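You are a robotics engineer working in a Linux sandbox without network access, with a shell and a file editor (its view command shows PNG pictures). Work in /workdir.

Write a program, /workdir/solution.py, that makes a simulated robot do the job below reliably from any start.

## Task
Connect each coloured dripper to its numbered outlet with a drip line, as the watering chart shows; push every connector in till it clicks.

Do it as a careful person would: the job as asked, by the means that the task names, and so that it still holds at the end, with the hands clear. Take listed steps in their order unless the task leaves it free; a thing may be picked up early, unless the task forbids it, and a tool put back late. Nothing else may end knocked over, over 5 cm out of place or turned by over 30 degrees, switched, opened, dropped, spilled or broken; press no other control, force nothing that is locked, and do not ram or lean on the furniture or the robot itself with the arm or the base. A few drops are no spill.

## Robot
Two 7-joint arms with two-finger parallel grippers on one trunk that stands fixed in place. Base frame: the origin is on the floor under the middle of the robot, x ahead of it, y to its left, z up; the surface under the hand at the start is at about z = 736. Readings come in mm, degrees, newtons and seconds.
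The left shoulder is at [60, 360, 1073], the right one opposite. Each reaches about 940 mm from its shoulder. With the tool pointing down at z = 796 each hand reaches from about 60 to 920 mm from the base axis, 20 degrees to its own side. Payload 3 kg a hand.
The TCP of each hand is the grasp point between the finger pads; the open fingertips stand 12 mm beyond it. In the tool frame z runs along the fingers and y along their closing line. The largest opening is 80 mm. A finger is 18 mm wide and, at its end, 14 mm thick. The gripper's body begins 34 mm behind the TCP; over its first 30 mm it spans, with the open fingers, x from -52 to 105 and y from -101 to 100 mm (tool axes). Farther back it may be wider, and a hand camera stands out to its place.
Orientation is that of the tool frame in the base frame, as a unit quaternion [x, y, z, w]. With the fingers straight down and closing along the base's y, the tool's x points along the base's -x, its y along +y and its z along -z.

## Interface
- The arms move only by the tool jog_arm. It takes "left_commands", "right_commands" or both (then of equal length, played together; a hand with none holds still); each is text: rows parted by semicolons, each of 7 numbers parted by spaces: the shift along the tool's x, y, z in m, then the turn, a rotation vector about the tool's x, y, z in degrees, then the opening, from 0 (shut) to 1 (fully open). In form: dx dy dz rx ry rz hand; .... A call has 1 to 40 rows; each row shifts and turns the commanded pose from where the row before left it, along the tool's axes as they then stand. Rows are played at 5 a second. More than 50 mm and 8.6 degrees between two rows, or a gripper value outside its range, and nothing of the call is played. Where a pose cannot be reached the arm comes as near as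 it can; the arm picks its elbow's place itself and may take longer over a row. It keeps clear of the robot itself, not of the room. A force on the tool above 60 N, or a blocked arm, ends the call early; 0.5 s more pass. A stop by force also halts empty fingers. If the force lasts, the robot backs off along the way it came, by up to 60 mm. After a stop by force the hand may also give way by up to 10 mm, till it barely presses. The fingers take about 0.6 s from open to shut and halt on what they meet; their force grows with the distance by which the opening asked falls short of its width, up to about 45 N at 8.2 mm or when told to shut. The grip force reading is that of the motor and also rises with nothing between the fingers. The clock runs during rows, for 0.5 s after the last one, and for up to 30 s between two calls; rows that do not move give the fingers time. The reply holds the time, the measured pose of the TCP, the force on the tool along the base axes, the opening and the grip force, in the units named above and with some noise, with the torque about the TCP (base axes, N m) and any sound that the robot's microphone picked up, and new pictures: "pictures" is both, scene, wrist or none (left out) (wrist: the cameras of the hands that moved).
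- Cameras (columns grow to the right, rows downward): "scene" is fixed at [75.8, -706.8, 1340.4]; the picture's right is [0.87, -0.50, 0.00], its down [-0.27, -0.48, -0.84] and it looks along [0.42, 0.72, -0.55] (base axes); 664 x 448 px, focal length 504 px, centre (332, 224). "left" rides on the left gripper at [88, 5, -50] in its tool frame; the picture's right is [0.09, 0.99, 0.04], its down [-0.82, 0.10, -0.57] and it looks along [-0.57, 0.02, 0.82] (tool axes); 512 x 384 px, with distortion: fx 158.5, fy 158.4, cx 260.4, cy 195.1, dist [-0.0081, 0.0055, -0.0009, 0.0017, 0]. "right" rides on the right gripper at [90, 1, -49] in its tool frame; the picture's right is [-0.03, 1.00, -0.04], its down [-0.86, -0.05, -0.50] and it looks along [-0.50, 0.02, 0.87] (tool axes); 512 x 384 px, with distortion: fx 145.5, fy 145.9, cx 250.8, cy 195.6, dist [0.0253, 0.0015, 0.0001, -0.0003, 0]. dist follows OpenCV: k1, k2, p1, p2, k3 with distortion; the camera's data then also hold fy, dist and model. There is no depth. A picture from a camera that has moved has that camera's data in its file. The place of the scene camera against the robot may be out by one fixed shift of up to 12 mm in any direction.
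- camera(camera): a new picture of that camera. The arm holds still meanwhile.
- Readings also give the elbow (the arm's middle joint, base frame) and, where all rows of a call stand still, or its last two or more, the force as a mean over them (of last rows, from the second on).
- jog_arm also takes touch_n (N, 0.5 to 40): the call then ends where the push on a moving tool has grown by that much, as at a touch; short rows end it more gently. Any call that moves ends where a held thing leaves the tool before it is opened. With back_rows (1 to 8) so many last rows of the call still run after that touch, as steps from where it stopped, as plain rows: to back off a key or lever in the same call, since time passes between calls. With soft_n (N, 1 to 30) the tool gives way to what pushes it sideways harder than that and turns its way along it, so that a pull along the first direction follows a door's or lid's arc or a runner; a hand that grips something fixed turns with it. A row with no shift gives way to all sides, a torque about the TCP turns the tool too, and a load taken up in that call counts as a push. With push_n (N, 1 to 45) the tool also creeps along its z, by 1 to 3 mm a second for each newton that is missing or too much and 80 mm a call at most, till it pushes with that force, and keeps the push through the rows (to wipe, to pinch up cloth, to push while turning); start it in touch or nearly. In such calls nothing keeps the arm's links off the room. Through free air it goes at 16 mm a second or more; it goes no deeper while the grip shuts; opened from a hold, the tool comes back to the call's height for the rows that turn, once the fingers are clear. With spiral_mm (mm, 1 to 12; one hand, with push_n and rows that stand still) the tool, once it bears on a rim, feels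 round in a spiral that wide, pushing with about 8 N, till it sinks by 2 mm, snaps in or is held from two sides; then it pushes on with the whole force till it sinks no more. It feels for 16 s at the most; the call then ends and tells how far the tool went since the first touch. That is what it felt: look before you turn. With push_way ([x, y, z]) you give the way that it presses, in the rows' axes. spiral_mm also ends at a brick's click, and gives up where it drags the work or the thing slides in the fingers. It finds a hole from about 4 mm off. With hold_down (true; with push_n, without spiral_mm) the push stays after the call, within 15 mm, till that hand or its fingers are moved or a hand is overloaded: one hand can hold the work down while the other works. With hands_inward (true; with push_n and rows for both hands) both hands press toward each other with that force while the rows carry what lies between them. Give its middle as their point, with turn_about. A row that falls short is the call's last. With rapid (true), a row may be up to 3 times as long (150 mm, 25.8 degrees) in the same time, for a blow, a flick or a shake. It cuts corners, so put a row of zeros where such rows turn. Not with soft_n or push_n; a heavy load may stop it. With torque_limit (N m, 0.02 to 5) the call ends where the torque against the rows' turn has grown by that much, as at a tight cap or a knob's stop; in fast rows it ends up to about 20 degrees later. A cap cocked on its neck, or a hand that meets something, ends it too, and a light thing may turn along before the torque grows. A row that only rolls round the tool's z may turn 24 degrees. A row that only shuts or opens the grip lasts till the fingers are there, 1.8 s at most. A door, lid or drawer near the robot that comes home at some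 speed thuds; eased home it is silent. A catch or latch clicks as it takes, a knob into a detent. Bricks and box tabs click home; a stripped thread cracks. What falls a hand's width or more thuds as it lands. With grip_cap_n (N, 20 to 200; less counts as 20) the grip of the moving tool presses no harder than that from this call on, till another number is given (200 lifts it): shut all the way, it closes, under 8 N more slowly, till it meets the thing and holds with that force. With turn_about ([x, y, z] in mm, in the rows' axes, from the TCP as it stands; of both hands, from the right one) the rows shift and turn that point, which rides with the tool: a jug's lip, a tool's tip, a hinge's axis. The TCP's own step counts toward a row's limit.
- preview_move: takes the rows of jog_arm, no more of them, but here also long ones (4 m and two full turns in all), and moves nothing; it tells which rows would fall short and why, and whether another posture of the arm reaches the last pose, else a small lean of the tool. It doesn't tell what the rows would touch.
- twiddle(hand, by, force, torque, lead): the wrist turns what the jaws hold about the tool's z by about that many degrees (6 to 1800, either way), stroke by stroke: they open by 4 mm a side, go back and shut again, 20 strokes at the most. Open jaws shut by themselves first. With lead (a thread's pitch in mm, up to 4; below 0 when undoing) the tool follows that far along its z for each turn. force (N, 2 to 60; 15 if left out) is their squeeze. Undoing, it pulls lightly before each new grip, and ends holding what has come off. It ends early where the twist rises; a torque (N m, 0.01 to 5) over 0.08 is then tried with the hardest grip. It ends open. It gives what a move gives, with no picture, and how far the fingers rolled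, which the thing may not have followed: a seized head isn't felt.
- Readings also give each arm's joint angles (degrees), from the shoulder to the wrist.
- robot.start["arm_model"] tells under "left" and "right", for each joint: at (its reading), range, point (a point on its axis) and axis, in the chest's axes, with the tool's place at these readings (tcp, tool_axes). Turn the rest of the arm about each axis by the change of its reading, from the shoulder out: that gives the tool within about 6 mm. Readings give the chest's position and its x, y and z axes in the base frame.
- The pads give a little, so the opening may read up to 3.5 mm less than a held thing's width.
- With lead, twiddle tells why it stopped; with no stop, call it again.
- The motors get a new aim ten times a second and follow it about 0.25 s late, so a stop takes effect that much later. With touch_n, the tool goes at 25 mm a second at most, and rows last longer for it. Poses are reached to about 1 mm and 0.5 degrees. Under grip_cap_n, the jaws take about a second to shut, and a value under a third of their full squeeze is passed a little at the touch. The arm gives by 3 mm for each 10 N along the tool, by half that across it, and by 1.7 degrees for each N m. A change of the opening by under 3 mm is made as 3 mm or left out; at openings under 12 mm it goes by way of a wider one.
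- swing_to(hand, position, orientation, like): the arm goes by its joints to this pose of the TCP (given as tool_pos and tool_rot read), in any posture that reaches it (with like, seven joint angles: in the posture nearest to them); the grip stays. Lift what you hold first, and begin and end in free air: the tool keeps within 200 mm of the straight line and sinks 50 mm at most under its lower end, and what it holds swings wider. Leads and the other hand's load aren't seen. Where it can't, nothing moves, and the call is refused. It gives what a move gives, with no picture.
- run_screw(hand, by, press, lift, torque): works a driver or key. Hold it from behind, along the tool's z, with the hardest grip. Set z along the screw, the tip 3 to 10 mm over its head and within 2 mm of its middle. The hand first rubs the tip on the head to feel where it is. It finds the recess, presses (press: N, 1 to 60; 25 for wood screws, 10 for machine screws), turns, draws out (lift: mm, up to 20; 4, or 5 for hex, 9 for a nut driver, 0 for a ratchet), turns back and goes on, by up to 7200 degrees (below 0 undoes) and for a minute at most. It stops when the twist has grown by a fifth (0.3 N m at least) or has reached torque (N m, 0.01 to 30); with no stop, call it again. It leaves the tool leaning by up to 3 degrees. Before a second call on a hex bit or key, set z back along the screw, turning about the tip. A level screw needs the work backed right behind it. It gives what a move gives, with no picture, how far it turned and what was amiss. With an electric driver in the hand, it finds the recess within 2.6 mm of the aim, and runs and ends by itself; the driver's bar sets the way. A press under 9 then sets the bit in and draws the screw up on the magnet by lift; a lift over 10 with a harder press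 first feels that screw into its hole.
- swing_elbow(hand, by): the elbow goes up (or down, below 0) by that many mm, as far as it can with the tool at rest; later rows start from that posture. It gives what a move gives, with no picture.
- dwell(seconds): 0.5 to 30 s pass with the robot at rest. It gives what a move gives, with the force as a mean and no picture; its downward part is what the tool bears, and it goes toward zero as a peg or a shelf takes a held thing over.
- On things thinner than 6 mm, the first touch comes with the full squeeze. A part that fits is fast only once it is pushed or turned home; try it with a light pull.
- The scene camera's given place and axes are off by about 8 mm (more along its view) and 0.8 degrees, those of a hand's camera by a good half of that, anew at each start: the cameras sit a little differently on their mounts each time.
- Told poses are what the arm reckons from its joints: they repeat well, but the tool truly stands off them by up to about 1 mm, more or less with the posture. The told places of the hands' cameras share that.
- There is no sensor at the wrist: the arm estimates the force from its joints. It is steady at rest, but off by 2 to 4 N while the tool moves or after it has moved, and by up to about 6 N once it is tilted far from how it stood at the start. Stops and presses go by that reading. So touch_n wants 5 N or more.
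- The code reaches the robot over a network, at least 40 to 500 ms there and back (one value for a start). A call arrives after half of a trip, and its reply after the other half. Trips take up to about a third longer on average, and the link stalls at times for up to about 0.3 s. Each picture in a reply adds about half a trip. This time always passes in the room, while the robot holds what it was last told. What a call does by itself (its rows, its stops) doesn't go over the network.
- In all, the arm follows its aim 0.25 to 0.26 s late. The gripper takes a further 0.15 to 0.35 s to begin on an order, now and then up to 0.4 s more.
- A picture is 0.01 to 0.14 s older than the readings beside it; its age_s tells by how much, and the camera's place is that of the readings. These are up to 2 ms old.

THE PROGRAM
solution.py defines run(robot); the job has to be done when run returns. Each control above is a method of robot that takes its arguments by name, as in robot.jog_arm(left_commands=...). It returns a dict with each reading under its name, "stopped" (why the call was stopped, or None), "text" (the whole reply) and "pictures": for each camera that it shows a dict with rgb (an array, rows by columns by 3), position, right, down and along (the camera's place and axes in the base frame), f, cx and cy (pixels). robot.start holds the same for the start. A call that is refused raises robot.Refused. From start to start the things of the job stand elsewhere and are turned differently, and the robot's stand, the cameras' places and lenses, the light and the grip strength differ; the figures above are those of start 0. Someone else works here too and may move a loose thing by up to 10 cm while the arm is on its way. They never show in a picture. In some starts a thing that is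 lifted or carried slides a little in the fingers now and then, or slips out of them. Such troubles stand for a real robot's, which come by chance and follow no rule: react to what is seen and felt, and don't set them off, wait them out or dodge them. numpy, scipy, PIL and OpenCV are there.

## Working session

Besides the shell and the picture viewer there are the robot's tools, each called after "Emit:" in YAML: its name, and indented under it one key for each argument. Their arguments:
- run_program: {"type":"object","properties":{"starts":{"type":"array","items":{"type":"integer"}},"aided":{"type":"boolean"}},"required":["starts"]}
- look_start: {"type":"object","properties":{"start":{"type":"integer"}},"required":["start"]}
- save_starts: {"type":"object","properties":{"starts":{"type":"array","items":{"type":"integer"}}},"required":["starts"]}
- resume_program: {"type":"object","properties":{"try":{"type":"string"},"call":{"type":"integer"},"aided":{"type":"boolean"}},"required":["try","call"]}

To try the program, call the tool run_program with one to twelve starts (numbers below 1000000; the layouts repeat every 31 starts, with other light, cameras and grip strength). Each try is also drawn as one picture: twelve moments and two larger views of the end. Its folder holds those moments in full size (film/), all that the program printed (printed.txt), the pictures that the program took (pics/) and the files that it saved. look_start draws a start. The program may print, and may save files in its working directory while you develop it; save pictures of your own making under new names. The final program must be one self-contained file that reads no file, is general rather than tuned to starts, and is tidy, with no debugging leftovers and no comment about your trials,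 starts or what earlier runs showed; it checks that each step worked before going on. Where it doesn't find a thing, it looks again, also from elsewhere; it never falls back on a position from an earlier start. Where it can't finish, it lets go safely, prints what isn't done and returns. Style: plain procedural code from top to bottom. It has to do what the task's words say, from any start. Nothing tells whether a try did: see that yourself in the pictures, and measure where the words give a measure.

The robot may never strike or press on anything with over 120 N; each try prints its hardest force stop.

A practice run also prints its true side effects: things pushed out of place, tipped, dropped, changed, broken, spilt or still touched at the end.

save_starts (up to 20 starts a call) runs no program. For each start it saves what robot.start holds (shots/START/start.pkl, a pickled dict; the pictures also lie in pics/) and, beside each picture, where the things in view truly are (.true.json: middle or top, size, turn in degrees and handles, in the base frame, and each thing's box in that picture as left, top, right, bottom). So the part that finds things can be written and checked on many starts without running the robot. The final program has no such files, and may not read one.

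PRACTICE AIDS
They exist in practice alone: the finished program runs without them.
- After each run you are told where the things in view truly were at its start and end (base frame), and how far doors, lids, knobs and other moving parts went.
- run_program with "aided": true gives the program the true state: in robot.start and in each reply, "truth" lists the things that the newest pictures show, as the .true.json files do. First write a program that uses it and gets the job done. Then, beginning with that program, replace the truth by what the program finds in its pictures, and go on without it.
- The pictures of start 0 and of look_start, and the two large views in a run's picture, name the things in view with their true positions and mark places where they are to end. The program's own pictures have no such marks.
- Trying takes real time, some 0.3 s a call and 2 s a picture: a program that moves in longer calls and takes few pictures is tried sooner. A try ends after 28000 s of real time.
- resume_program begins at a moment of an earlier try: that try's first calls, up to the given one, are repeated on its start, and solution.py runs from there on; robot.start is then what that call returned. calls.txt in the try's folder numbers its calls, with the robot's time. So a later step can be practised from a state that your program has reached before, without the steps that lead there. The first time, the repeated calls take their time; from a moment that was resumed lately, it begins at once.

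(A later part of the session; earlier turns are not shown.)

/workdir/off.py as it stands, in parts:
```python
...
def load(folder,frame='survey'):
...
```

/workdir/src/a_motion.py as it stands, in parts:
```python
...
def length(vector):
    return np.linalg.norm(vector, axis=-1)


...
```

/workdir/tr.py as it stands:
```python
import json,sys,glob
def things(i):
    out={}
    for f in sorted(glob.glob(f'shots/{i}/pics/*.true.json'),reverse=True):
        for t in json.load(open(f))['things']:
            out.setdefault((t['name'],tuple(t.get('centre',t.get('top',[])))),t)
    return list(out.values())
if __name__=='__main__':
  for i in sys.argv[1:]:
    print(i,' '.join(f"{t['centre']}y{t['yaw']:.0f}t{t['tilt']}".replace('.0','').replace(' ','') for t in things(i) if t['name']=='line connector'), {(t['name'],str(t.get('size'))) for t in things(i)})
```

```bash
cd /workdir && cat src/c_station.py src/d_connectors.py; cat src/z_collect.py; cat build.sh tt.sh
```

```text
# ---------------------------------------------------------------- ports and chart

def rebase(job, origin, along):
    """Move the bench frame to that origin, with its y axis along that level direction."""
    along = unit(np.array([along[0], along[1], 0.0])) * np.sign(along[1])
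    job.origin = job.origin + job.axes @ origin
    job.axes = job.axes @ np.stack([np.cross(along, UP), along, UP], 1)


def dripper_row(job, views):
    """Rough middles of the four coloured drippers, which stand in one row; None if not seen."""
    spots = []
    for view in views:
        for name, pixel, size in colour_blobs(job, view):
            place = at_height(view, sight_lines(view, pixel), 35)[0]
            depth = (place - view.eye) @ view.axes[:, 2]
            area = size * (depth / view.lens[0, 0]) ** 2 * depth / length(place - view.eye)
            if 600 < area < 4500 and 400 < place[0] < 900 and abs(place[1]) < 650:
                spots.append((name, place))
    best = None
    for (_, one), (_, two) in itertools.combinations(spots, 2):
        along = unit(one - two + 1e-9)
        if length(one - two) > 250 and abs(along[0]) < 0.5:
            near = [(n, p) for n, p in spots if abs((p - one) @ np.cross(along, UP)) < 18]
            if len({n for n, _ in near}) == len(HUES) and len(near) > len(best or []):
                best = near
    return best and [np.median([p for n, p in best if n == name], 0) for name in HUES]


def find_row(job):
    """Set a rough bench frame from the drippers, seen from high up."""
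    views = []
    for x, y, z in ((470, 170, 320), (540, 240, 340), (420, 130, 360)):
        views += look_from(job, {h: at(x, SIDE[h] * y, z) for h in HANDS})
        balance_white(job, views, grid(np.arange(450, 520, 4), np.arange(-300, 300, 4), 0))
        row = dripper_row(job, views)
        if row:
            right, left = min(row, key=lambda p: p[1]), max(row, key=lambda p: p[1])
            rebase(job, (left + right) / 2 * [1, 1, 0], left - right)
            rebase(job, -8 * AHEAD, (0, 1))
            job.row_end = {h: SIDE[h] * length(left - right) / 2 for h in HANDS}
            return
    raise Stuck("the drippers were not found")


def calibrate(job):
    """Look at the bench from several sides to correct both cameras and find its height."""
    middle = {"left": job.row_end["left"] - 180, "right": job.row_end["left"] - 600}
    stances = ((-90, -50, 185, 0, -25, 0), (-125, 40, 165, 50, -20, 0), (-125, 10, 150, 0, -10, 25),
               (-110, 0, 110, 0, 10, 0), (-125, -10, 150, 0, -10, -25), (-125, -40, 165, -50, -20, 0),
               (-90, 60, 185, 0, -25, 0))
    views = []
    for lower in (0, 30):
        for x, y, z, *angles in stances:
            views += look_from(job, {h: at(x, middle[h] + y, z - lower, *angles) for h in HANDS})
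        heights = [fit_mount(job, h, [v for v in views if v.hand == h], middle[h]) for h in HANDS]
        if None not in heights and abs(heights[0] - heights[1]) < 3:
            rebase(job, np.mean(heights) * UP, (0, 1))
            for view in views:
                place_view(job, view)
            balance_white(job, views, grid(np.arange(-230, -20, 4), np.arange(-400, 300, 4), 0))
            return
    raise Stuck("the cameras do not agree on the bench top")


def dark_spots(job, view):
    """Small round dark spots near the plane of the ports, as (eye, ray, colour around)."""
    points = grid(0, view.eye[1] + np.arange(-190, 190, 0.5), np.arange(15, 65, 0.5))
    colours, _ = sample(view, view.rgb * job.gain[view.hand].astype(np.float32), points)
    bright = blur(colours.max(2), 2)
    ring = [(int(11 * np.cos(a)), int(11 * np.sin(a))) for a in np.arange(16) * np.pi / 8]
    around = np.min([np.roll(bright, shift, (0, 1)) for shift in ring], 0)
    pit = blur(bright, 7) - blur(bright, 2.5)
    spots = []
    for r, c in np.argwhere((pit == cv2.dilate(pit, np.ones((9, 9)))) & (bright < 0.82 * around - 0.01)):
        if 12 < r < pit.shape[0] - 12 and 12 < c < pit.shape[1] - 12:
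            colour = np.median([colours[r + i, c + j] for i, j in ring], 0)
            spots.append((view.eye, points[r, c] - view.eye, colour))
    return spots


def holes_in_row(job, views):
    """Places and surrounding colours of the holes that lie in one level row, left to right."""
    def on_plane(plane):
        normal = np.array([1.0, -plane[1] / 300, 0.0])
        return eyes + rays * ((plane[0] - eyes @ normal) / (rays @ normal))[:, None]

    def gaps(plane):
        points = on_plane(plane)
        return points[:, None] - points

    spots = [spot for view in views for spot in dark_spots(job, view)]
    if len(spots) < 10:
        return []
    eyes, rays, colours = map(np.array, zip(*spots))
    plane = max(itertools.product(np.arange(-25.0, 26), np.arange(-16.0, 17)),
                key=lambda p: np.exp(-(length(gaps(p)) / 2) ** 2).sum())
    same = length(gaps(plane)) < 4
    plane = least_squares(lambda p: gaps(p)[same].ravel(), plane, loss="cauchy").x
    points = on_plane(plane)
    level = np.abs(points[:, 2] - np.median(points[same.sum(1) > 1, 2])) < 2.5
    holes = []
    for k in np.argsort(-points[:, 1]):
        group = same[k] & level
        if group.sum() > 1:
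            weights = unit(rays[group])[:, 0] ** 4
            holes.append((np.average(points[group], 0, weights), np.median(colours[group], 0)))
            level &= ~group
    return holes


def colour_name(rgb):
    hue, saturation, _ = cv2.cvtColor(np.float32([[rgb]]), cv2.COLOR_RGB2HSV)[0, 0]
    return "white" if saturation < 0.3 else min(HUES, key=lambda name: hue_gap(hue, HUES[name]))


def name_ports(holes):
    """Outlets are five evenly spaced holes on grey, the others are drippers; None if not so."""
    names = [colour_name(colour) for _, colour in holes]
    for first in range(len(holes) - len(COLOURS) + 1):
        run = slice(first, first + len(COLOURS))
        if set(names[run]) == {"white"} and np.ptp(np.diff([p[1] for p, _ in holes[run]])) < 4:
            names[run] = range(1, len(COLOURS) + 1)
            if len(set(names)) == len(names) == 2 * len(COLOURS):
                return {name: place for name, (place, _) in zip(names, holes)}
    return None


def find_ports(job):
    """Pass along the row, find its ten holes and set the final bench frame by them."""
    left, right = job.row_end["left"], job.row_end["right"]
    views = []
    for shift, height in ((0, 90), (-35, 100), (20, 82)):
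        for k in range(5):
            views += look_from(job, {"left": at(-60, left - 10 + shift - 85 * k, height, 0, 24),
                                     "right": at(-60, right + shift + 80 * (4 - k), height, 0, 24)})
        ports = name_ports(holes_in_row(job, views))
        if ports:
            places = {name: job.origin + job.axes @ place for name, place in ports.items()}
            row = list(ports.values())
            rebase(job, ports[3] * [1, 1, 0], row[0] - row[-1])
            job.ports = {name: (place - job.origin) @ job.axes for name, place in places.items()}
            ys = [place[1] for place in job.ports.values()]
            job.row_end = {"left": max(ys), "right": min(ys)}
            job.limit = {"left": max(ys) + 75, "right": min(ys) - 345}
            trace("ports", job.origin, [p for p in job.ports.values()])
            mark(job, "ports")
            return
    raise Stuck("the outlets and the drippers' holes were not found")


def swatch_column(job, views):
    """Places of the chart's four coloured swatches, which stand one above the other."""
    seen = {name: [] for name in HUES}
    for view in views:
        for name, pixel, _ in colour_blobs(job, view):
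            seen[name].append((view.eye, view.axes @ sight_lines(view, pixel)[0]))
    spots = []
    for name, sightings in seen.items():
        for pair in itertools.combinations(sightings, 2):
            point, miss = meeting_point(*map(np.array, zip(*pair)))
            if miss < 2.5 and 120 < point[0] < 400 and abs(point[1]) < 250 and 35 < point[2] < 350:
                spots.append((name, point))
    columns = [[(n, p) for n, p in spots if abs(p[1] - seed[1]) < 6] for _, seed in spots]
    column = max(columns, key=lambda c: (len({n for n, _ in c}), len(c)), default=[])
    return {name: np.median([p for n, p in column if n == name], 0) for name in {n for n, _ in column}}


def chart_rows(views, swatches):
    """The outlet of each colour; white has the free row that also begins with a number tile."""
    def row_start(row):
        across, down = np.meshgrid(np.arange(0.8, 3.2, 0.05), np.arange(-0.35, 0.36, 0.05))
        points = places[0] + (row + down[..., None]) * step + across[..., None] * [0, length(step), 0]
        strips = [sample(view, view.rgb.mean(2), points) for view in views]
        return sum(grey * ok for grey, ok in strips).sum(0) / (sum(ok for _, ok in strips).sum(0) + 1e-9)

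    if len(swatches) < len(HUES):
        return None
    names = sorted(swatches, key=lambda name: -swatches[name][2])
    places = np.array([swatches[name] for name in names])
    drops = places[0, 2] - places[:, 2]
    rows = list(np.round(drops / np.median(np.diff(drops))).astype(int))
    step = (places[-1] - places[0]) / rows[-1]
    if len(set(rows)) < len(rows) or rows[-1] >= len(COLOURS) or np.abs(drops / step[2] + rows).max() > 0.25:
        return None
    usual = np.mean([row_start(row) for row in rows], 0)
    unlike = {row: np.abs(row_start(row) - usual).mean() / usual.mean()
              for row in range(rows[-1] + 1 - len(COLOURS), len(COLOURS)) if row not in rows}
    trace("chart", unlike, rows, step)
    white = min(unlike, key=unlike.get)
    order = sorted(zip(rows + [white], names + ["white"]))
    return {name: number for number, (_, name) in enumerate(order, 1)} if unlike[white] < 0.15 else None


def read_chart(job):
    views = []
    for height, pitch in ((230, 22), (270, 18), (200, 26)):
        for ys in ((130, -130), (40, -220), (220, -40)):
            views += look_from(job, {h: at(-60, y, height, -y / 6, pitch) for h, y in zip(HANDS, ys)})
        facing = [view for view in views if abs(view.eye[1]) < 200]
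        job.chart = chart_rows(facing, swatch_column(job, facing)) or {}
        if job.chart:
            return
    raise Stuck("the watering chart could not be read")


# ---------------------------------------------------------------- seeing connectors

# Round parts along a connector's axis, as (from, to, radius): tail, body and tip; then its line.
CONNECTOR = ((-22.5, -12.5, 4.3), (-12.5, 12.5, 8.0), (12.5, 22.5, 2.5))
LINE_STUB = ((-34.0, -23.0, 2.0),)
RADIUS = 8.0
COLOUR_BLEED = 0.3              # pixels by which orange spreads beyond an edge


def direction(yaw, tilt=0.0):
    yaw, tilt = np.radians([yaw, tilt])
    return np.array([np.cos(yaw) * np.cos(tilt), np.sin(yaw) * np.cos(tilt), np.sin(tilt)])


def new_connector(centre, axis, match=1.0):
    return SimpleNamespace(centre=centre, axis=axis, match=match, tilt=np.degrees(np.arcsin(axis[2])),
                           yaw=np.degrees(np.arctan2(axis[1], axis[0])))


def orange_of(job, view):
    """How much of each pixel is connector orange, from 0 to 1."""
    if not hasattr(view, "orange"):
        hue, saturation, value = cv2.split(hsv_of(job, view))
        sure = (hue_gap(hue, 24) < 11) & (saturation > 0.5) & (value > 0.18)
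        chroma = saturation * value * (hue_gap(hue, 23) < 15)
        full = cv2.dilate(chroma * sure, np.ones((5, 5)))
        view.orange = np.clip((chroma / (full + 1e-6) - 0.15) / 0.65, 0, 1) * (full > 0)
    return view.orange


def patch_around(job, views, place, masked=True):
    """The pixels of these views around a place: their rays, sizes, orange and darkness."""
    columns = []
    for view in views:
        (u, v), depth = project(view, place), (place - view.eye) @ view.axes[:, 2]
        height, width = view.clear.shape
        if not (8 < u < width - 8 and 8 < v < height - 8 and depth > 30):
            continue
        size = depth / view.lens[0, 0]
        stride = max(int(1.2 / size), 1)
        half = int(40 * length(place - view.eye) / depth / size)
        rows, cols = np.mgrid[max(int(v) - half, 0):min(int(v) + half, height):stride,
                              max(int(u) - half, 0):min(int(u) + half, width):stride].reshape(2, -1)
        rays = unit(sight_lines(view, np.c_[cols, rows]) @ view.axes.T)
        near = length(np.cross(rays, place - view.eye)) < 38
        if masked:
            near &= view.clear[rows, cols] > 0
        if near.sum() > 100:
            rows, cols, rays = rows[near], cols[near], rays[near]
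            bright = view.rgb[rows, cols].max(1)
            dark = np.clip((0.8 - bright / np.percentile(bright, 60)) / 0.3, 0, 1)
            orange = orange_of(job, view)[rows, cols]
            columns.append((view.eye + 0 * rays, rays, np.full(len(rays), size), orange, dark * (1 - orange)))
    pixels = dict(zip(("eyes", "rays", "size", "orange", "dark"), map(np.concatenate, zip(*columns))))
    return SimpleNamespace(views=len(columns), **pixels)


def silhouette(patch, centre, axis, parts=CONNECTOR, soft=0.45):
    """How much of each pixel these round parts would cover."""
    cos = patch.rays @ axis
    sin = np.sqrt(np.maximum(1 - cos ** 2, 1e-4))
    offset = patch.eyes - centre
    along = (offset @ axis - cos * np.einsum("ij,ij->i", offset, patch.rays)) / sin
    across = np.abs(np.einsum("ij,ij->i", offset, patch.rays @ np.cross(np.eye(3), axis))) / sin
    gap = np.inf
    for start, end, radius in parts:
        cap = np.abs(cos) * np.sqrt(np.maximum(radius ** 2 - across ** 2, 0))
        beyond = np.abs(along - (start + end) / 2 * sin) - (end - start) / 2 * sin - cap
        gap = np.minimum(gap, np.maximum(across - radius, beyond))
    return 0.5 - 0.5 * np.tanh((gap / patch.size - COLOUR_BLEED) / (2 * soft))


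def misfit(values, patch, others=0.0, soft=0.45):
    """Pixel by pixel, how far a connector at (x, y, z, yaw, tilt) is from what is seen."""
    centre, axis = values[:3], direction(*values[3:])
    drawn = np.maximum(silhouette(patch, centre, axis, soft=soft), others)
    line = silhouette(patch, centre, axis, LINE_STUB, soft)
    return np.r_[(drawn - patch.orange) * (1 - 0.7 * patch.dark), 0.7 * line * (1 - patch.dark) * (1 - others)]


def match_of(values, patch, others=0.0):
    """The share of a connector's outline, and of its close surroundings, that is as expected."""
    centre, axis = values[:3], direction(*values[3:])
    drawn = silhouette(patch, centre, axis)
    around = silhouette(patch, centre, axis, ((-24, 24, RADIUS + 3),))
    wrong = np.abs(np.maximum(drawn, others) - patch.orange) * (1 - 0.7 * patch.dark) * around
    return 1 - wrong.sum() / ((drawn * (1 - others)).sum() + 1e-6)


def fit_lying(patch, seeds, neighbours):
    """The connector that fits a patch best, either way round; flat on the bench is likeliest."""
    def residuals(values, soft):
        raised = np.array([values[2] - RADIUS, values[4] / 3])
        return np.r_[misfit(values, patch, others, soft), raised / (1 + raised ** 2) ** 0.25, min(raised[0], 0)]

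    others = np.max([0 * patch.size] + [silhouette(patch, c.centre, c.axis) for c in neighbours], 0)
    best = min(seeds, key=lambda seed: length(residuals(seed, 0.9)))
    fits = []
    for values in (best, best + [0, 0, 0, 180, -2 * best[4]]):
        for soft in (1.0, 0.45):
            fit = least_squares(residuals, values, args=(soft,), x_scale=[1, 1, 1, 4, 4], ftol=2e-3, max_nfev=15)
            values = fit.x
        fits.append(fit)
    values = min(fits, key=lambda f: f.cost).x
    return new_connector(values[:3], direction(*values[3:]), match_of(values, patch, others))


def fit_near(patch, expected, spread):
    """The connector that fits a patch, about that far (x, y, z, yaw, tilt) from the expected one."""
    def residuals(steps, soft):
        return np.r_[misfit(start + steps * spread, patch, soft=soft), 2 * steps]

    start, steps = np.r_[expected.centre, expected.yaw, expected.tilt], np.zeros(5)
    if not patch.views:
        return new_connector(expected.centre, expected.axis, 0.0)
    for soft in (2.0, 0.45):
        steps = least_squares(residuals, steps, args=(soft,), ftol=1e-4, max_nfev=25).x
    values = start + steps * spread
    return new_connector(values[:3], direction(*values[3:]), match_of(values, patch))


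def find_connectors(job, views, xs, ys):
    """The loose connectors between these limits that two or more of the views show."""
    def beside(place, connectors):
        return [c for c in connectors if length(c.centre - place) < 70]

    def blank(connector):
        along = np.clip((points - connector.centre) @ connector.axis, -9, 9)
        orange[length((points - connector.centre - along[..., None] * connector.axis)[..., :2]) < 11] = 0

    points = grid(np.arange(*xs, 2.0), np.arange(*ys, 2.0), [RADIUS + 2, 30, 50])
    seen = [[sample(view, orange_of(job, view), points[:, :, k]) for k in range(3)] for view in views]
    shares, ok = np.array(seen).transpose(2, 0, 3, 4, 1)
    orange = ((shares * ok).sum(0) - (shares * ok).max(0)) / np.maximum(ok.sum(0) - 1, 1)
    found, plugged = [], [seated(job, port) for port in job.plugged]
    for _ in range(40):
        peaks = blur(np.ascontiguousarray(orange), 2.5) * [1, 0.85, 0.8]
        if peaks.max() < 0.35:
            break
        place = points[np.unravel_index(peaks.argmax(), peaks.shape)]
        orange[length(points - place) < 11] = 0
        patch = patch_around(job, views, place)
        neighbours = beside(place, found + plugged)
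        core = silhouette(patch, place, AHEAD, ((-6, 6, 6),)) if patch.views > 1 else None
        if core is None or sum(silhouette(patch, c.centre, c.axis) @ core for c in neighbours) > 0.5 * core.sum():
            continue
        seeds = [np.r_[place[:2] + shift, place[2] - 2, yaw, 0] for yaw in range(0, 360, 30)
                 for shift in ((0, 0), (6, 0), (-6, 0), (0, 6), (0, -6))]
        connector = fit_lying(patch, seeds, neighbours)
        if connector.match > 0.2:
            found.append(connector)
            blank(connector)
    for k, connector in enumerate(found):
        neighbours = beside(connector.centre, found[:k] + found[k + 1:] + plugged)
        patch = patch_around(job, views, connector.centre)
        if neighbours and patch.views:
            found[k] = fit_lying(patch, [np.r_[connector.centre, connector.yaw, connector.tilt]], neighbours)
    return [connector for connector in found if connector.match > 0.55]


def seated(job, port):
    """A connector as it sits when pushed home in this port."""
    return new_connector(job.ports[port] - 11.5 * AHEAD, AHEAD)


def darkness(views, points):
    """How dark these points are against the bench around them, from 0 to 1."""
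    middle = points.reshape(-1, 3).mean(0)
    around = grid(middle[0] + np.arange(-60, 40, 4), middle[1] + np.arange(-60, 60, 4), 0)
    total, count = 0.0, 1e-6
    for view in views:
        bench, bench_ok = sample(view, view.rgb.max(2), around)
        bright, ok = sample(view, view.rgb.max(2), points)
        if bench_ok.any():
            total = total + ok * np.clip((0.85 - bright / np.percentile(bench[bench_ok], 65)) / 0.45, 0, 1)
            count = count + ok
    return total / count


def line_behind(views, connector):
    """Points every 4 mm along the first 140 mm of a connector's line: the darkest smooth bend."""
    steps = np.arange(1, 36) / 35
    shapes = np.array(list(itertools.product((-6, 0, 6), range(-150, 151, 10), range(-100, 101, 10))))
    headings = np.radians(connector.yaw + 180 + shapes @ [steps ** 0, steps, steps ** 2 - steps])
    tail = (connector.centre - 22 * connector.axis) * [1, 1, 0] + [0, 0, 4]
    points = tail + 4 * np.cumsum(np.stack([np.cos(headings), np.sin(headings), 0 * headings], -1), 1)
    score = np.average(darkness(views, points), 1, 1.5 - steps) - np.abs(shapes).sum(1) / 1500
    return points[score.argmax()]


def clutter(job, views, points):
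    """Which points of a 1 mm grid show a line, which a connector, and which are seen at all.

    The gaps between the planks are dark too, but too thin to count as lines.
    """
    lines, orange, seen = np.zeros((3, *points.shape[:2]), bool)
    for view in views:
        bright, ok = sample(view, view.rgb.max(2), points)
        ok &= length((points - view.eye)[..., :2]) < 0.8 * view.eye[2]
        if ok.any():
            bright = np.where(ok, bright, np.median(bright[ok]))
            bench = cv2.medianBlur((255 * bright).astype(np.uint8), 71) / 255
            tinted = cv2.dilate(sample(view, orange_of(job, view), points)[0], np.ones((3, 3))) > 0.3
            lines |= ok & (blur((1 - bright / (bench + 1e-3)) * ~tinted, 2) > 0.33)
            orange |= ok & tinted
            seen |= ok
    return ndimage.binary_opening(lines, np.ones((2, 2))), orange, seen


def crowding(job, views, connector):
    """0 if no line lies where the fingers come down, 1 if one does, 2 if one would be pinched."""
    along, across = np.meshgrid(np.arange(-60, 61), np.arange(-60, 61))
    lines, _, _ = clutter(job, views, connector.centre - 4 * UP + along[..., None] * direction(connector.yaw)
                          + across[..., None] * direction(connector.yaw + 90))
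    between = lines[(np.abs(along - 4) < 18) & (np.abs(across) < 14)].sum()
    under = lines[(np.abs(along + 2) < 12) & (np.abs(np.abs(across) - 20) < 7)].sum()
    return 2 if between + min(under, 25) > 60 else int(under > 15)


def clear_spot(job, views, cost):
    """A bare spot on the bench to lay a connector on; cost tells how unhandy each point is."""
    ys = [view.eye[1] for view in views]
    points = grid(np.arange(-265, -70), np.arange(min(ys) - 170, max(ys) + 170), 4)
    lines, orange, seen = clutter(job, views, points)
    room = ndimage.distance_transform_edt(~ndimage.maximum_filter(lines | orange | ~seen, (1, 45)))
    worth = np.minimum(room, 45) - cost(points) - np.maximum(np.abs(points[..., 0] + 170) - 45, 0) ** 2 / 15
    best = np.unravel_index(worth.argmax(), worth.shape)
    trace("spot", points[best], "room", room[best], "worth", worth[best])
    return points[best] * [1, 1, 0] + RADIUS * UP


def new_job(robot):
    return SimpleNamespace(
        robot=robot, reading=dict(robot.start, pictures={}), origin=ROUGH_BENCH_HEIGHT * UP, axes=np.eye(3),
        aim={h: read_pose(robot.start, h) for h in HANDS}, opening={h: WIDE for h in HANDS},
        mount={h: np.zeros(6) for h in HANDS}, gain={})

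def run(robot):
    job=new_job(robot)
    find_row(job); mark(job,'row')
    calibrate(job); mark(job,'calib')
    L,R=job.row_end['left'],job.row_end['right']
    for k in range(4):
        look_from(job,{'left':at(-80,L-25-k*115,85,0,13),'right':at(-80,R+25+(3-k)*105,85,0,13)})
    mark(job,'ports')
    look_from(job,{'left':at(-60,130,230,0,20),'right':at(-60,-170,230,0,20)})
    look_from(job,{'left':at(-60,270,230,0,20),'right':at(-60,-30,230,0,20)})
    mark(job,'chart')
    look_from(job,{'left':at(-40,250,235,0,-20),'right':at(-40,-200,235,0,-20)})
    look_from(job,{'left':at(-70,130,235,0,-20),'right':at(-70,-340,235,0,-20)})
    mark(job,'survey')
    trace([ (tool_pose(job,h)[0]-aimed_pose(job,h)[0]) for h in HANDS])
#!/bin/sh
cd /workdir && cat src/[a-y]_*.py src/zz_debug.py > solution.py && python3 -c "import solution" && (python3 -m pyflakes solution.py 2>/dev/null; true)
#!/bin/sh
# compact trace
sed -e '1,4d' -e '/(plug_in push_in) (stopped in row/d' -e '/ tug) (stopped in row/d' -e 's/the force on the tool changed by as much as was asked.*/TOUCH/' -e 's/the \(left\|right\) tool went since the first touch/went/' -e 's/; the comm.*//' -e 's/  */ /g' "$1/trace.txt" | cut -c1-${2:-190}
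```

```bash
cd /workdir && cat off.py showlog.py calls.py kin.py mont.py; ls runs | tail -20; ls runs/014_start19
```

```text
import pickle,glob,sys,os
import numpy as np, cv2
from types import SimpleNamespace
np.set_printoptions(precision=1,suppress=True,linewidth=200)
SRC=[f for f in sorted(glob.glob('src/[a-y]_*.py'))]
for f in SRC: exec(compile(open(f).read(),f,'exec'),globals())
def trace(*a): print(*a)
def mark(*a): pass
from mont import mont
def load(folder,frame='survey'):
    log=pickle.load(open(folder+'/log.pkl','rb'))
    marks={}
    for k,r in log:
        if k=='mark': marks[r[0]]=r[1]
    job=SimpleNamespace(**marks[frame])
    groups={};cur=[];truth={}
    n=-1
    for k,r in log:
        if k=='mark': groups.setdefault(r[0],[]).extend(cur);cur=[];continue
        n+=1
        if 'left_tool_pos' in r: job.reading=r
        for c,p in r['pictures'].items():
            if c=='scene': continue
            v=new_view(job,c,dict(p,rgb=cv2.imdecode(p['rgb'],1))); v.call=n; v.truth=r.get('truth'); v.reading=job.reading; cur.append(v)
    groups['end']=cur
    return job,groups,log
def bgr(x): return (np.clip(x,0,1)*255).astype(np.uint8)[...,::-1].copy()
def load9(s):
    job,g,log=load(f'runs/009_start{s}')
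    holes=holes_in_row(job,g['ports'])
    row=[h[0] for h in holes]
    rebase(job,row[-5]*[1,1,0],row[0]-row[-1])
    for k in g:
        for v in g[k]: place_view(job,v)
    return job,g,log
def true_conns(job,truths):
    out={}
    for tr in truths:
        lines=[t for t in tr or [] if t['name']=='drip line']
        for t in tr or []:
            if t['name']=='line connector':
                c=np.array(t['centre']); a=None
                best=[np.array(k) for l in lines for k in l.get('corners',[]) if 17<length(np.array(k)-c)<24]
                y=np.radians(t['yaw']+90); a=np.array([np.cos(y),np.sin(y),0.])
                out[tuple(c)]=((c-job.origin)@job.axes,a@job.axes,t['tilt'])
    return list(out.values())
def draw_conn(v,cs,scale=1):
    im=bgr(v.rgb)
    if scale!=1: im=cv2.resize(im,None,fx=scale,fy=scale,interpolation=cv2.INTER_CUBIC)
    for c in cs:
        b=unit(np.cross(c.axis,UP)); u=np.cross(b,c.axis); a=np.linspace(0,2*np.pi,24)
        ring=np.cos(a)[:,None]*b+np.sin(a)[:,None]*u
        for (s0,s1,r),col in zip(CONNECTOR,((255,0,0),(255,255,0),(0,255,0))):
            p=project(v,np.r_[c.centre+s0*c.axis+r*ring,c.centre+s1*c.axis+r*ring])
            if np.abs(p).max()>900: continue
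            h=cv2.convexHull((((p+0.5)*scale-0.5)*16).astype(np.int32))
            cv2.polylines(im,[h],True,col,1,cv2.LINE_AA,4)
    return im
def crop_conn(v,c,size=160,cs=None,mm=45):
    p=project(v,c.centre); d=(c.centre-v.eye)@v.axes[:,2]; half=mm*v.lens[0,0]/d; sc=size/2/half
    im=draw_conn(v,cs or [c],sc); return cv2.getRectSubPix(im,(size,size),tuple(map(float,(p+.5)*sc)))[::-1,::-1].copy()
def load_views(folder):
    """job (last mark) and dict call -> view, list of (call,name) marks"""
    log=pickle.load(open(folder+'/log.pkl','rb'))
    job=SimpleNamespace(**[r[1] for k,r in log if k=='mark'][-1])
    V={};marks=[];n=-1;R=[]
    for k,r in log:
        if k=='mark': marks.append((n,r[0],r[1]));continue
        n+=1;R.append(r)
    class Lazy(dict):
        def __missing__(s,n):
            m=n
            while 'left_tool_pos' not in R[m]: m-=1
            job.reading=R[m]
            c,p=[(c,p) for c,p in R[n]['pictures'].items() if c!='scene'][0]
            s[n]=new_view(job,c,dict(p,rgb=cv2.imdecode(p['rgb'],1))); s[n].call=n; s[n].truth=R[n].get('truth'); return s[n]
    return job,Lazy(),marks,R
# usage: showlog.py folder first last [scale]  -> wrist pictures between calls
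import sys,pickle,cv2,numpy as np
from mont import mont
log=[r for k,r in pickle.load(open(sys.argv[1]+'/log.pkl','rb')) if k=='reply']
sel=[]
for a in sys.argv[2].split(','):
    a=a.split('-'); sel+=range(int(a[0]),int(a[-1])+1)
sc=float(sys.argv[3]) if len(sys.argv)>3 else 0.75
ims=[]
for n in sel:
    for c,p in log[n]['pictures'].items():
        im=cv2.imdecode(p['rgb'],1)[...,::-1]
        if c!='scene': im=im[::-1,::-1]
        im=cv2.resize(np.ascontiguousarray(im),None,fx=sc,fy=sc,interpolation=cv2.INTER_AREA if sc<1 else cv2.INTER_CUBIC)
        im=np.clip(im*(125/np.median(im)),0,255).astype(np.uint8)
        cv2.putText(im,f'{n} {c}',(4,14),0,0.5,(0,255,255),1); ims.append(im)
mont(ims,min(len(ims),int(1540/(512*sc))))
# usage: calls.py folder first last : poses per call, with the expected pose from the rows
import sys,pickle,numpy as np
from scipy.spatial.transform import Rotation as R
np.set_printoptions(precision=1,suppress=True,linewidth=250)
L=pickle.load(open(sys.argv[1]+'/log.pkl','rb'))
log=[r for k,r in L if k=='reply']
m=[r[1] for k,r in L if k=='mark'][-1]
O,A=m['origin'],m['axes']
a,b=int(sys.argv[2]),int(sys.argv[3])
prev=None
for n,r in enumerate(log):
    if 'left_tool_pos' not in r: continue
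    if a<=n<=b:
        name,kw=r['call']
        hs=[h for h in('left','right') if h+'_commands' in kw or kw.get('hand')==h]
        for h in hs:
            p=np.array(prev[h+'_tool_pos']);M=R.from_quat(prev[h+'_tool_rot']).as_matrix();nr=0
            for row in kw.get(h+'_commands','').split(';'):
                if row.strip():
                    v=np.array(row.split(),float);p=p+M@v[:3]*1000;M=M@R.from_rotvec(np.radians(v[3:6])).as_matrix();nr+=1
            q=np.array(r[h+'_tool_pos']);N=R.from_quat(r[h+'_tool_rot']).as_matrix()
            e=R.from_matrix(A.T@N@np.diag([-1,1,-1])).as_euler('ZXY',degrees=True)
            print(n,r['time'],[w for w in r['who'] if w not in('move','play')][-1],h[0],nr,'t'+str(kw.get('touch_n','')),(q-O)@A,e[[0,2,1]]*[1,-1,1],'err',(q-p)@A,'%.1f'%np.degrees(R.from_matrix(M.T@N).magnitude()),'F',np.array(r[h+'_wrist_force'])@A,'o',r[h+'_opening'],'STOP' if r['stopped'] else '', np.array(r[h+'_joint angles']).round().astype(int) if len(sys.argv)>4 else '')
    prev=r
from off import *
from tr import things
def chain(model,q):
    R=np.eye(3);t=np.zeros(3);pts=[];axs=[]
    rots=Rotation.from_rotvec(np.array(model['axis'])*np.radians(q-np.array(model['at']))[:,None]).as_matrix()
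    for p,a,r in zip(np.array(model['point']),np.array(model['axis']),rots):
        pts.append(R@p+t);axs.append(R@a)
        t=t+R@(p-r@p);R=R@r
    return R@np.array(model['tcp'])+t+[0,0,1073],R@np.array(model['tool_axes']).T,np.array(pts)+[0,0,1073],np.array(axs)
def ik(model,pose,q0,margin=4):
    lo,hi=np.array(model['range']).T
    def res(q):
        p,R,pts,_=chain(model,q)
        return np.r_[p-pose[0],3*turn_between(R,pose[1]),0.004*(pts[3,2]-1400),0.001*(q-q0)]
    f=least_squares(res,np.clip(q0,lo+margin+1,hi-margin-1),bounds=(lo+margin,hi-margin),max_nfev=60,ftol=1e-4)
    return (f.x,chain(model,f.x)[2][3]) if length(f.fun[:6])<1 else None
def layout(i):
    F=pickle.load(open('frames.pkl','rb'))
    o,ex,ey=F[i]; T=things(i)
    lines=[t for t in T if t['name']=='drip line']; out=[]
    for t in T:
        if t['name']!='line connector': continue
        c=np.array(t['centre']); ks=[np.array(k) for l in lines for k in l.get('corners',[]) if 17<np.linalg.norm(np.array(k)-c)<24]
        if not ks: continue
        a=(c-ks[0])[:2]
        out.append(dict(c=c,yaw=np.degrees(np.arctan2(a[1],a[0])),rel=np.array([(c[:2]-o)@ex,(c[:2]-o)@ey]),ryaw=np.degrees(np.arctan2(a@ey,a@ex))))
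    return o,np.degrees(np.arctan2(ex[1],ex[0])),sorted(out,key=lambda d:-d['rel'][1])
M=pickle.load(open('shots/0/start.pkl','rb'))['arm_model']
def analytic(hand,pose,q7s=np.arange(-204,116,3.0)):
    """all (q7, elbow, q4,q5,q6) for the pose"""
    S=np.array([60,SIDE[hand]*360,1073.]); p,R=pose; out=[]
    top=p-207.2*R[:,2]
    for q7 in q7s:
        a=np.radians(q7); f=-R[:,0]*np.cos(a)-R[:,1]*np.sin(a)   # direction wrist centre -> top
        W=top-88*f; n=np.cross(-R[:,2],f)      # joint 6 axis
        d=length(W-S)
        l1,l2=np.hypot(316,82.5),np.hypot(384,82.5)
        c=(l1*l1+l2*l2-d*d)/(2*l1*l2)
        if abs(c)>1: continue
        q4=180-np.degrees(np.arccos(c))+14.63+12.13
        if q4>171: continue
        b=np.arccos((l2*l2+d*d-l1*l1)/(2*l2*d)); ang=b+np.radians(12.13)
        u=(S-W)/d; up=u-(u@n)*n
        if np.cos(ang)>length(up): continue
        for sg in (1,-1):
            g=sg*np.arccos(np.cos(ang)/length(up)); fa=unit(up)*np.cos(g)+np.cross(n,unit(up))*np.sin(g)  # wrist -> back along forearm
            side=unit(fa-(fa@u)*u); E=W+l2*(u*np.cos(b)+side*np.sin(b))
            n4=np.cross(u,side)
            q5=np.degrees(np.arctan2(np.cross(n4,n)@fa,n4@n))
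            q6=np.degrees(np.arctan2(-fa@f,-fa@R[:,2]))
            ua=Rotation.from_rotvec(-n4*np.radians(14.63)).apply(unit(E-S))
            q2=np.degrees(np.arccos(ua[2]))
            if abs(q5)<160 and -29<q6<175 and q2<95: out.append((q7,E,q4,q5,q6,q2))
    return out
if __name__=='__main__':
    q=np.array([86,48,-37,97,20,53,114.]); p,R,pts,_=chain(M['left'],q); print(pts[3],analytic('left',(p,R),[114]))
    for i in list(range(31))+[48,51,5000]:
        try: o,yaw,L=layout(i)
        except KeyError: continue
        if not L: continue
        txt=[]
        for d in L:
            r=[]
            for h in (HANDS if d['rel'][1]>60 else HANDS[::-1]):
                best=-1
                for roll in (0,):
                    s=analytic(h,(d['c']+[0,0,8],attitude(d['yaw'],15,roll)))
                    if s: best=max(best,max(x[1][2] for x in s))
                r.append('--' if best<0 else f'{(best-1073)/10:.0f}')
            txt.append(('L' if d['rel'][1]>60 else 'R')+'/'.join(r))
        print(i,o.astype(int),round(yaw),' '.join(txt))
import cv2,numpy as np,sys,glob
def mont(ims,cols,out='v/b.png'):
    ims=list(ims)
    H=max(i.shape[0] for i in ims);W=max(i.shape[1] for i in ims)
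    ims=[cv2.copyMakeBorder(i if i.ndim==3 else cv2.cvtColor(i,cv2.COLOR_GRAY2BGR),0,H-i.shape[0],0,W-i.shape[1],cv2.BORDER_CONSTANT) for i in ims]
    while len(ims)%cols: ims.append(ims[0]*0)
    cv2.imwrite(out,np.vstack([np.hstack(ims[i:i+cols]) for i in range(0,len(ims),cols)]))
if __name__=='__main__':
    cols=int(sys.argv[1]); sc=float(sys.argv[2]); ims=[]
    for f in sys.argv[3:]:
        im=cv2.imread(f)
        if 'scene' not in f and 'film' not in f: im=im[::-1,::-1]
        im=cv2.resize(im,None,fx=sc,fy=sc,interpolation=cv2.INTER_CUBIC if sc>1 else cv2.INTER_AREA)
        cv2.putText(im,f.split('/')[-1][:-4],(4,14),0,0.5,(0,255,255),1)
        ims.append(im)
    mont(ims,cols)
009_start8
009_start9
010_start19
010_start20
010_start8
011_start20
011_start8
012_start0
012_start20
012_start5
013_start0
013_start5
013_start8
013_start9
014_start0
014_start13
014_start19
014_start20
014_start5
014_start9
calls.txt
film
film.png
log.pkl
pics
printed.txt
solution.py
trace.txt
```

```bash
cd /workdir && ./tt.sh runs/014_start19 170 | awk -F'[# ]' '$2>=255 && $2<=295' ; python3 calls.py runs/014_start19 266 290; python3 showlog.py runs/014_start19 266,267,275,282,289 1.0
```

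```text
#256 t739.0 tug left True 497.99 ([-1. -2.9 -0.1] [-0.2 3.8 0.1])
#261 t756.2 in hand left [ 0.1 -0. -1. ] 0.08 -3.41 0.82 14.20 (TRUE [-0.8 0.1 1.7])
#264 t766.7 .. (plug_in push_in) (went: [11.0, 2.5, -1.1] heard: snap stopped in row 10 (left hand): it sank and bears again, or is held from two sides
#265 t769.0 pushed [-11.7 186.1 37.7] [-5.7 -0.9 2.7] pulled [-0.1 0. -0.1] [-3.4 0.6 2.2] True
#268 t774.6 seen in blue [-1. 0.3 -0.2] 0.85 (TRUE [-0. 0.1 -0.5])
#273 t782.2 parked left [ 4. -20. -23. 164. -14. 36. 4.]
#275 t789.7 in hand right [ 0.1 0.5 -0.1] 0.14 0.08 0.90 14.20 (TRUE [ 1.8 1.1 -1.6])
#278 t811.0 .. (plug_in push_in) (went: [2.7, 0.2, 0.4])
#279 t812.2 pushed [-19.6 -80.7 39.7] [-5.4 7.3 -8.4] pulled [-0. -0.1 0. ] [ 0.8 0. -0.4] True
#282 t817.6 seen in 5 [-5.8 -0. -0. ] 0.87 (TRUE [ 0. 0.4 -1.5])
#286 t828.2 .. (make_sure press_home) (stopped in row 21 (right hand): TOUCH
#286 t828.2 pressed [ 2. 0.2 -2.1] [-4.1 -2.8 1.5] 7.00
#289 t833.6 seen in 5 [-4.9 -0.1 -0. ] 0.88 (TRUE [ 0.3 1.2 -2.5])
#293 t844.0 .. (make_sure press_home) (stopped in row 19 (right hand): TOUCH
#293 t844.0 pressed [ 1.7 -0.3 2.4] [-4.6 -3.5 4.8] 0.00
266 770.7 set_fingers l 2 t [-16.1 186.1  46.2] [-0.5 14.   0.5] err [0.  0.1 0. ] 0.0 F [-2.9  0.8  1.5] o 24.4  
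267 773.0 let_go l 8 t [-51.5 185.7 115.6] [-0.7 14.   0.4] err [-0.3 -0.4 -0.6] 0.2 F [-0.2  3.4  1. ] o 24.4  
268 774.6 look_from l 5 t [-49.9 185.2 114.5] [ -0.1 -15.2  -0. ] err [ 0.2 -0.1 -0.2] 0.2 F [-0.1  1.5  1.2] o 79.5  
269 776.3 withdraw l 4 t [-125.3  185.5  115. ] [ -0.1 -15.1  -0.1] err [-0.3  0.2  0.1] 0.1 F [0.3 0.8 2.3] o 79.5  
270 777.5 withdraw l 3 t [-99.4 185.2 130. ] [0.1 0.  0.3] err [ 0.7 -0.3  0. ] 0.4 F [-0.   0.4  0.9] o 79.5  
271 778.5 raise_elbow l 0 t [-99.5 185.2 129.9] [0.1 0.  0.3] err [-0.1  0.  -0.1] 0.0 F [-0.   0.5  1. ] o 79.5  
272 780.8 park l 7 t [-90.  391.2 189.2] [0.  0.1 0.2] err [ 0.1  0.4 -1.3] 0.1 F [-0.2  0.4  0.8] o 79.5  
273 782.2 raise_elbow l 0 t [-89.7 390.8 189.4] [0.  0.1 0.2] err [ 0.3 -0.5  0.2] 0.0 F [-0.4 -0.2  1.4] o 79.5  
274 789.7 carry r 13 t13 [-49.5 -79.   83. ] [ 0.  15.   0.1] err [0.4 0.3 0.6] 0.1 F [-0.5 -2.  -0.3] o 14.2  
276 791.7 carry r 3 t9 [-37.7 -79.8  65.4] [ 0.1 15.   0. ] err [-0.8  0.  -0.6] 0.2 F [-1.2 -0.7 -0.3] o 14.2  
277 793.3 carry r 3 t9 [-33.6 -80.5  47.7] [ 0.1 15.   0. ] err [-0.1 -0.6  0.1] 0.1 F [-1.6 -1.6  1.1] o 14.2  
278 811.0 push_in r 10 t [-24.8 -80.2  48. ] [ 0.2 14.2 -0.8] err [8.8 0.2 0.3] 1.2 F [-5.4  7.3 -8.4] o 14.2  
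279 812.2 push_in r 10 t10.413720797703977 [-24.8 -80.3  48. ] [ 0.4 14.4 -0.9] err [ 7.  -0.1  0. ] 0.2 F [ 0.8  0.  -0.4] o 14.2 STOP 
280 813.6 set_fingers r 2 t [-24.8 -80.3  48. ] [ 0.4 14.4 -0.9] err [0. 0. 0.] 0.0 F [ 0.8 -0.4 -0.2] o 24.4  
281 815.9 let_go r 8 t [-60.2 -80.3 118.2] [ 0.4 14.4 -0.9] err [-0.3  0.   0.2] 0.0 F [-1.1 -1.6 -2.5] o 24.4  
282 817.6 look_from r 5 t [-50.5 -80.1 115.3] [ -0.1 -15.    0.3] err [-0.4  0.3  0.3] 0.3 F [-1.2  1.1 -0.1] o 79.8  
283 819.4 press_home r 5 t [-53.6 -80.8  86.8] [-0.1 14.9 -0.1] err [ 1.  -0.5  0. ] 0.3 F [-0.3 -0.6  0.4] o 20.0  
284 822.0 press_home r 10 t7 [-44.3 -80.2  46.1] [-0.  14.9 -0. ] err [-0.3  0.4 -0.6] 0.1 F [-0.8 -0.3  1.6] o 20.0  
285 823.4 set_fingers r 2 t [-44.1 -80.6  46.1] [-0.1 14.9 -0.1] err [ 0.2 -0.4  0. ] 0.2 F [-0.8 -1.4  1.3] o 7.0  
286 828.2 press_home r 30 t40 [-42.3 -80.2  44.5] [ 0.1 14.4 -0.1] err [-23.4   0.4  -2. ] 0.6 F [-4.1 -2.8  1.5] o 7.0 STOP 
287 829.7 set_fingers r 2 t [-42.  -80.5  46.3] [ 0.1 15.2 -0.2] err [ 0.4 -0.3  1.8] 0.8 F [-3.  -1.2 -0.8] o 24.1  
288 832.0 let_go r 8 t [-77.  -80.7 116.8] [ 0.1 15.5 -0.1] err [ 0.2 -0.1 -0.2] 0.2 F [ 0.3  0.  -1. ] o 24.1  
289 833.6 look_from r 5 t [-50.1 -80.9 115.1] [  0.1 -14.9   0.3] err [-0.1 -0.4 -0.2] 0.3 F [-1.9 -1.5  1.6] o 80.0  
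290 835.5 press_home r 5 t [-53.5 -80.6  87. ] [ 0.2 15.1 -0.1] err [-0.   0.   0.3] 0.3 F [-0.  -0.6  1.2] o 20.3  
```

View /workdir/v/b.png

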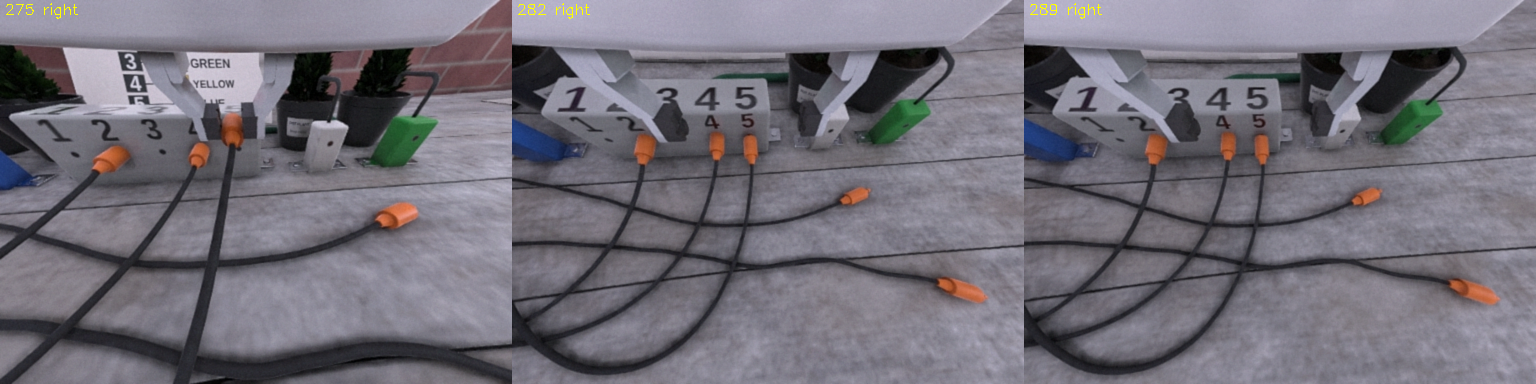

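```bash
cd /workdir && ./tt.sh runs/014_start5 200 | grep -E "survey|rake|ranked|MISHAP|=====|down " | head -70; python3 - <<'E'
from kin import *
F=pickle.load(open('frames.pkl','rb'))
for i in sorted(F):
    o,ex,ey=F[i]
    s=[(np.array([60,sg*360])-o) for sg in (1,-1)]
    s=[np.array([v@ex,v@ey]) for v in s]
    print(i,s[0].astype(int),s[1].astype(int),'R->o1',int(length(s[1]-[-70,80])),'R->o3',int(length(s[1]-[-70,0])), 'L->o5',int(length(s[0]-[-70,-80])))
E
```

```text
#26 t53.0 ===== red
#31 t60.5 survey right ([ -22 -178 7 -87 88] [ -37 -351 6 -104 90] [ -88 -69 8 -114 92] [-161 -137 7 -75 91] [ -82 -262 7 -102 90])
#31 t60.5 ranked ((-434 None -178) (-217 None -350) (-147 None -68) (-44 15 -136) (-195 None -261))
#37 t77.2 down [ 0.1 -0.2 0.1] [ 1.2 -0.2 1.4] [100. 40. -50. 149. 58. 23. 76.]
#57 t141.6 survey left ([ -87 -69 8 -115 91] [-148 35 8 90 90] [-101 179 8 88 91])
#57 t141.6 ranked ((-38 15 35))
#63 t154.2 down [-0.2 -0.2 0.1] [-0.5 0.3 0. ] [101. 48. -48. 124. 43. 41. 110.]
#100 t244.0 ===== yellow
#105 t251.8 survey right ([ -22 -178 7 -87 89] [ -37 -351 6 -104 90] [ -88 -69 8 -114 92] [ -81 -262 6 -102 90])
#105 t251.8 ranked ((-414 None -178) (-197 None -350) (72 None -68) (-175 None -261))
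#105 t251.8 rake right [-88. -68.9 8.3] -114.34 at -55.22 -33.66 room 8.00
#108 t260.7 down 1.61 [ 2.2 -0.1 1.2]
#118 t277.9 survey right ([ -22 -178 7 -86 88] [ -35 -338 7 -93 89] [-147 -73 8 -105 92] [ -81 -255 7 -86 89])
#118 t277.9 ranked ((-414 None -178) (-194 None -338) (171 15 -72) (-173 None -254))
#124 t293.1 down [-0. 0. -0.2] [ 0.7 -0.9 1.2] [102. 44. -53. 139. 63. 36. 103.]
#137 t320.7 survey right ([ -22 -178 7 -87 89] [ -35 -338 7 -93 90] [-184 -159 7 -109 90] [ -81 -254 7 -85 89])
#137 t320.7 ranked ((-414 None -178) (-194 None -337) (170 15 -158) (-173 None -254))
#143 t336.7 down [0.3 0.1 0.2] [0.7 1.3 1.2] [119. 64. -66. 148. 80. 56. 94.]
#163 t408.3 survey left ([-219 92 8 93 89] [-41 251 7 54 91] [-107 175 8 67 90])
#163 t408.3 ranked ((-242 15 91))
#169 t421.7 down [ 0.3 -0.1 -0.5] [0.8 1.3 0.5] [116. 46. -55. 139. 54. 39. 106.]
#206 t507.2 ===== blue
#211 t515.4 survey right ([ -22 -178 7 -86 88] [ -35 -339 7 -94 90] [ -82 -255 6 -85 89])
#211 t515.4 ranked ((-404 None -178) (-184 None -339) (-163 None -255))
#211 t515.4 rake right [ -82.1 -255.2 6.5] -84.80 at -69.57 -217.62 room 8.00
#214 t524.1 down 2.26 [-0.4 -1.1 3.1]
#224 t541.5 survey right ([ -22 -178 7 -87 89] [-133 -256 7 -88 89] [ -55 -329 7 -66 90])
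#224 t541.5 ranked ((-274 None -178) (155 15 -256) (-182 None -329))
#230 t558.9 down [ 0.4 -0.2 0.1] [-0.4 -0.6 1.6] [ 87. 42. -52. 152. 68. 24. 63.]
#250 t630.5 survey left ([-217 4 8 92 89] [-111 180 8 68 90])
#250 t630.5 ranked ((-236 15 3))
#256 t643.4 down [-0.2 0.4 -0.2] [-0. 1.3 1. ] [118. 55. -56. 126. 54. 49. 112.]
#296 t739.9 ===== white
#301 t748.3 survey right ([ -22 -179 7 -87 88] [ -54 -330 7 -67 90])
#301 t748.3 ranked ((-48 None -178) (-156 None -330))
#301 t748.3 rake right [ -22.3 -179. 6.9] -87.49 at -38.56 -137.02 room -22.00
#304 t758.0 down 1.19 [0.9 0.3 1.4]
#314 t774.6 survey right ([ -22 -179 7 -87 89] [ -54 -330 7 -67 90])
#314 t774.6 ranked ((-198 None -178) (-156 None -329))
#314 t774.6 rake right [ -53.9 -329.9 7. ] -66.90 at -48.80 -294.88 room 8.00
#317 t785.1 down 1.57 [1.1 1.2 1.7]
#327 t803.2 survey right ([ -22 -179 7 -87 88] [-134 -335 7 -90 89])
#327 t803.2 ranked ((-198 None -178) (162 15 -335))
#333 t818.5 down [-0.3 -0.6 0.3] [ 0.2 -0.1 3.1] [-138. -24. 148. 161. 8. 2. 95.]
#353 t890.3 survey left ([-202 -87 8 84 89])
#353 t890.3 ranked ((-63 15 -87))
#359 t902.9 down [-0.4 -0.4 0.1] [ 0.8 -1.6 1.9] [110. 57. -50. 110. 45. 52. 116.]
#410 t1019.5 ===== green
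#415 t1027.1 survey right ([ -22 -179 7 -88 85])
#415 t1027.1 ranked ((-23 None -178))
#415 t1027.1 rake right [ -22.3 -178.9 7.1] -87.67 at -38.52 -136.90 room -22.00
#418 t1036.8 down 1.59 [1.1 0.1 0.2]
#428 t1053.3 survey right ([ -22 -179 7 -88 85])
#428 t1053.3 ranked ((-173 None -178))
#428 t1053.3 rake right [ -22.4 -178.8 7.2] -87.94 at -38.65 -140.90 room -22.00
#431 t1063.2 down 1.89 [0.3 0.3 1.2]
#441 t1078.8 survey right ([ -22 -179 7 -87 86])
#441 t1078.8 ranked ((-453 None -178))
#441 t1078.8 rake right [ -22.3 -178.9 7.3] -87.36 at -38.49 -140.94 room -22.00
#444 t1088.7 down 0.99 [-0.1 0.5 1.8]
#454 t1104.4 survey right ([ -22 -179 7 -88 85])
#454 t1104.4 ranked ()
#463 t1118.3 survey left ([-28 355 7 72 89])
#463 t1118.3 ranked ((-598 None 354))
#463 t1118.3 rake left [-27.7 354.6 6.6] 72.03 at -40.92 241.29 room 8.00
#466 t1126.9 down 1.33 [ 1.8 -0.6 0. ]
#475 t1143.6 survey left ([-76 340 6 53 89])
#475 t1143.6 ranked ((-265 None 340))
#475 t1143.6 rake left [-76.2 340.1 5.9] 52.78 at -124.25 241.51 room 8.00
#478 t1151.6 .. (take rake) (stopped in row 7 (left hand): TOUCH
0 [-537  402] [-541 -317] R->o1 616 R->o3 568 L->o5 671
1 [-501  399] [-538 -319] R->o1 616 R->o3 567 L->o5 644
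2 [-495  354] [-579 -360] R->o1 673 R->o3 623 L->o5 608
3 [-441  402] [-461 -316] R->o1 557 R->o3 503 L->o5 609
5 [-500  393] [-483 -325] R->o1 579 R->o3 526 L->o5 640
6 [-515  412] [-571 -305] R->o1 632 R->o3 587 L->o5 663
7 [-500  341] [-557 -376] R->o1 667 R->o3 616 L->o5 602
8 [-667  278] [-497 -421] R->o1 658 R->o3 600 L->o5 697
9 [-621 1137] [-900  473] R->o1 919 R->o3 956 L->o5 1336
10 [-499  322] [-605 -389] R->o1 711 R->o3 662 L->o5 588
11 [-470  404] [-586 -305] R->o1 644 R->o3 600 L->o5 629
12 [-492  391] [-569 -324] R->o1 642 R->o3 595 L->o5 632
13 [-439  413] [-564 -295] R->o1 621 R->o3 576 L->o5 616
14 [-675  315] [-560 -394] R->o1 682 R->o3 629 L->o5 723
15 [-493  325] [-514 -394] R->o1 649 R->o3 594 L->o5 586
16 [-446  391] [-571 -317] R->o1 639 R->o3 593 L->o5 602
19 [-430  367] [-573 -338] R->o1 654 R->o3 606 L->o5 574
21 [-657  287] [-507 -416] R->o1 661 R->o3 604 L->o5 692
22 [-604  303] [-475 -404] R->o1 632 R->o3 573 L->o5 657
23 [-477  426] [-522 -291] R->o1 585 R->o3 538 L->o5 650
24 [-539  367] [-462 -348] R->o1 581 R->o3 525 L->o5 648
25 [-481  398] [-562 -316] R->o1 632 R->o3 585 L->o5 630
26 [-451  370] [-443 -349] R->o1 569 R->o3 511 L->o5 590
27 [-480 1096] [-729  421] R->o1 742 R->o3 782 L->o5 1246
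29 [-601  321] [-461 -385] R->o1 607 R->o3 549 L->o5 665
31 [-530  398] [-540 -321] R->o1 618 R->o3 569 L->o5 664
32 [-490  400] [-532 -318] R->o1 610 R->o3 561 L->o5 638
48 [-575  373] [-498 -342] R->o1 601 R->o3 548 L->o5 679
51 [-430  438] [-439 -281] R->o1 516 R->o3 464 L->o5 631
62 [-534  401] [-539 -318] R->o1 615 R->o3 567 L->o5 668
82 [-424  428] [-432 -291] R->o1 518 R->o3 464 L->o5 619
1000 [-676  275] [-500 -422] R->o1 661 R->o3 603 L->o5 703
5000 [-692  329] [-589 -383] R->o1 696 R->o3 645 L->o5 744
```

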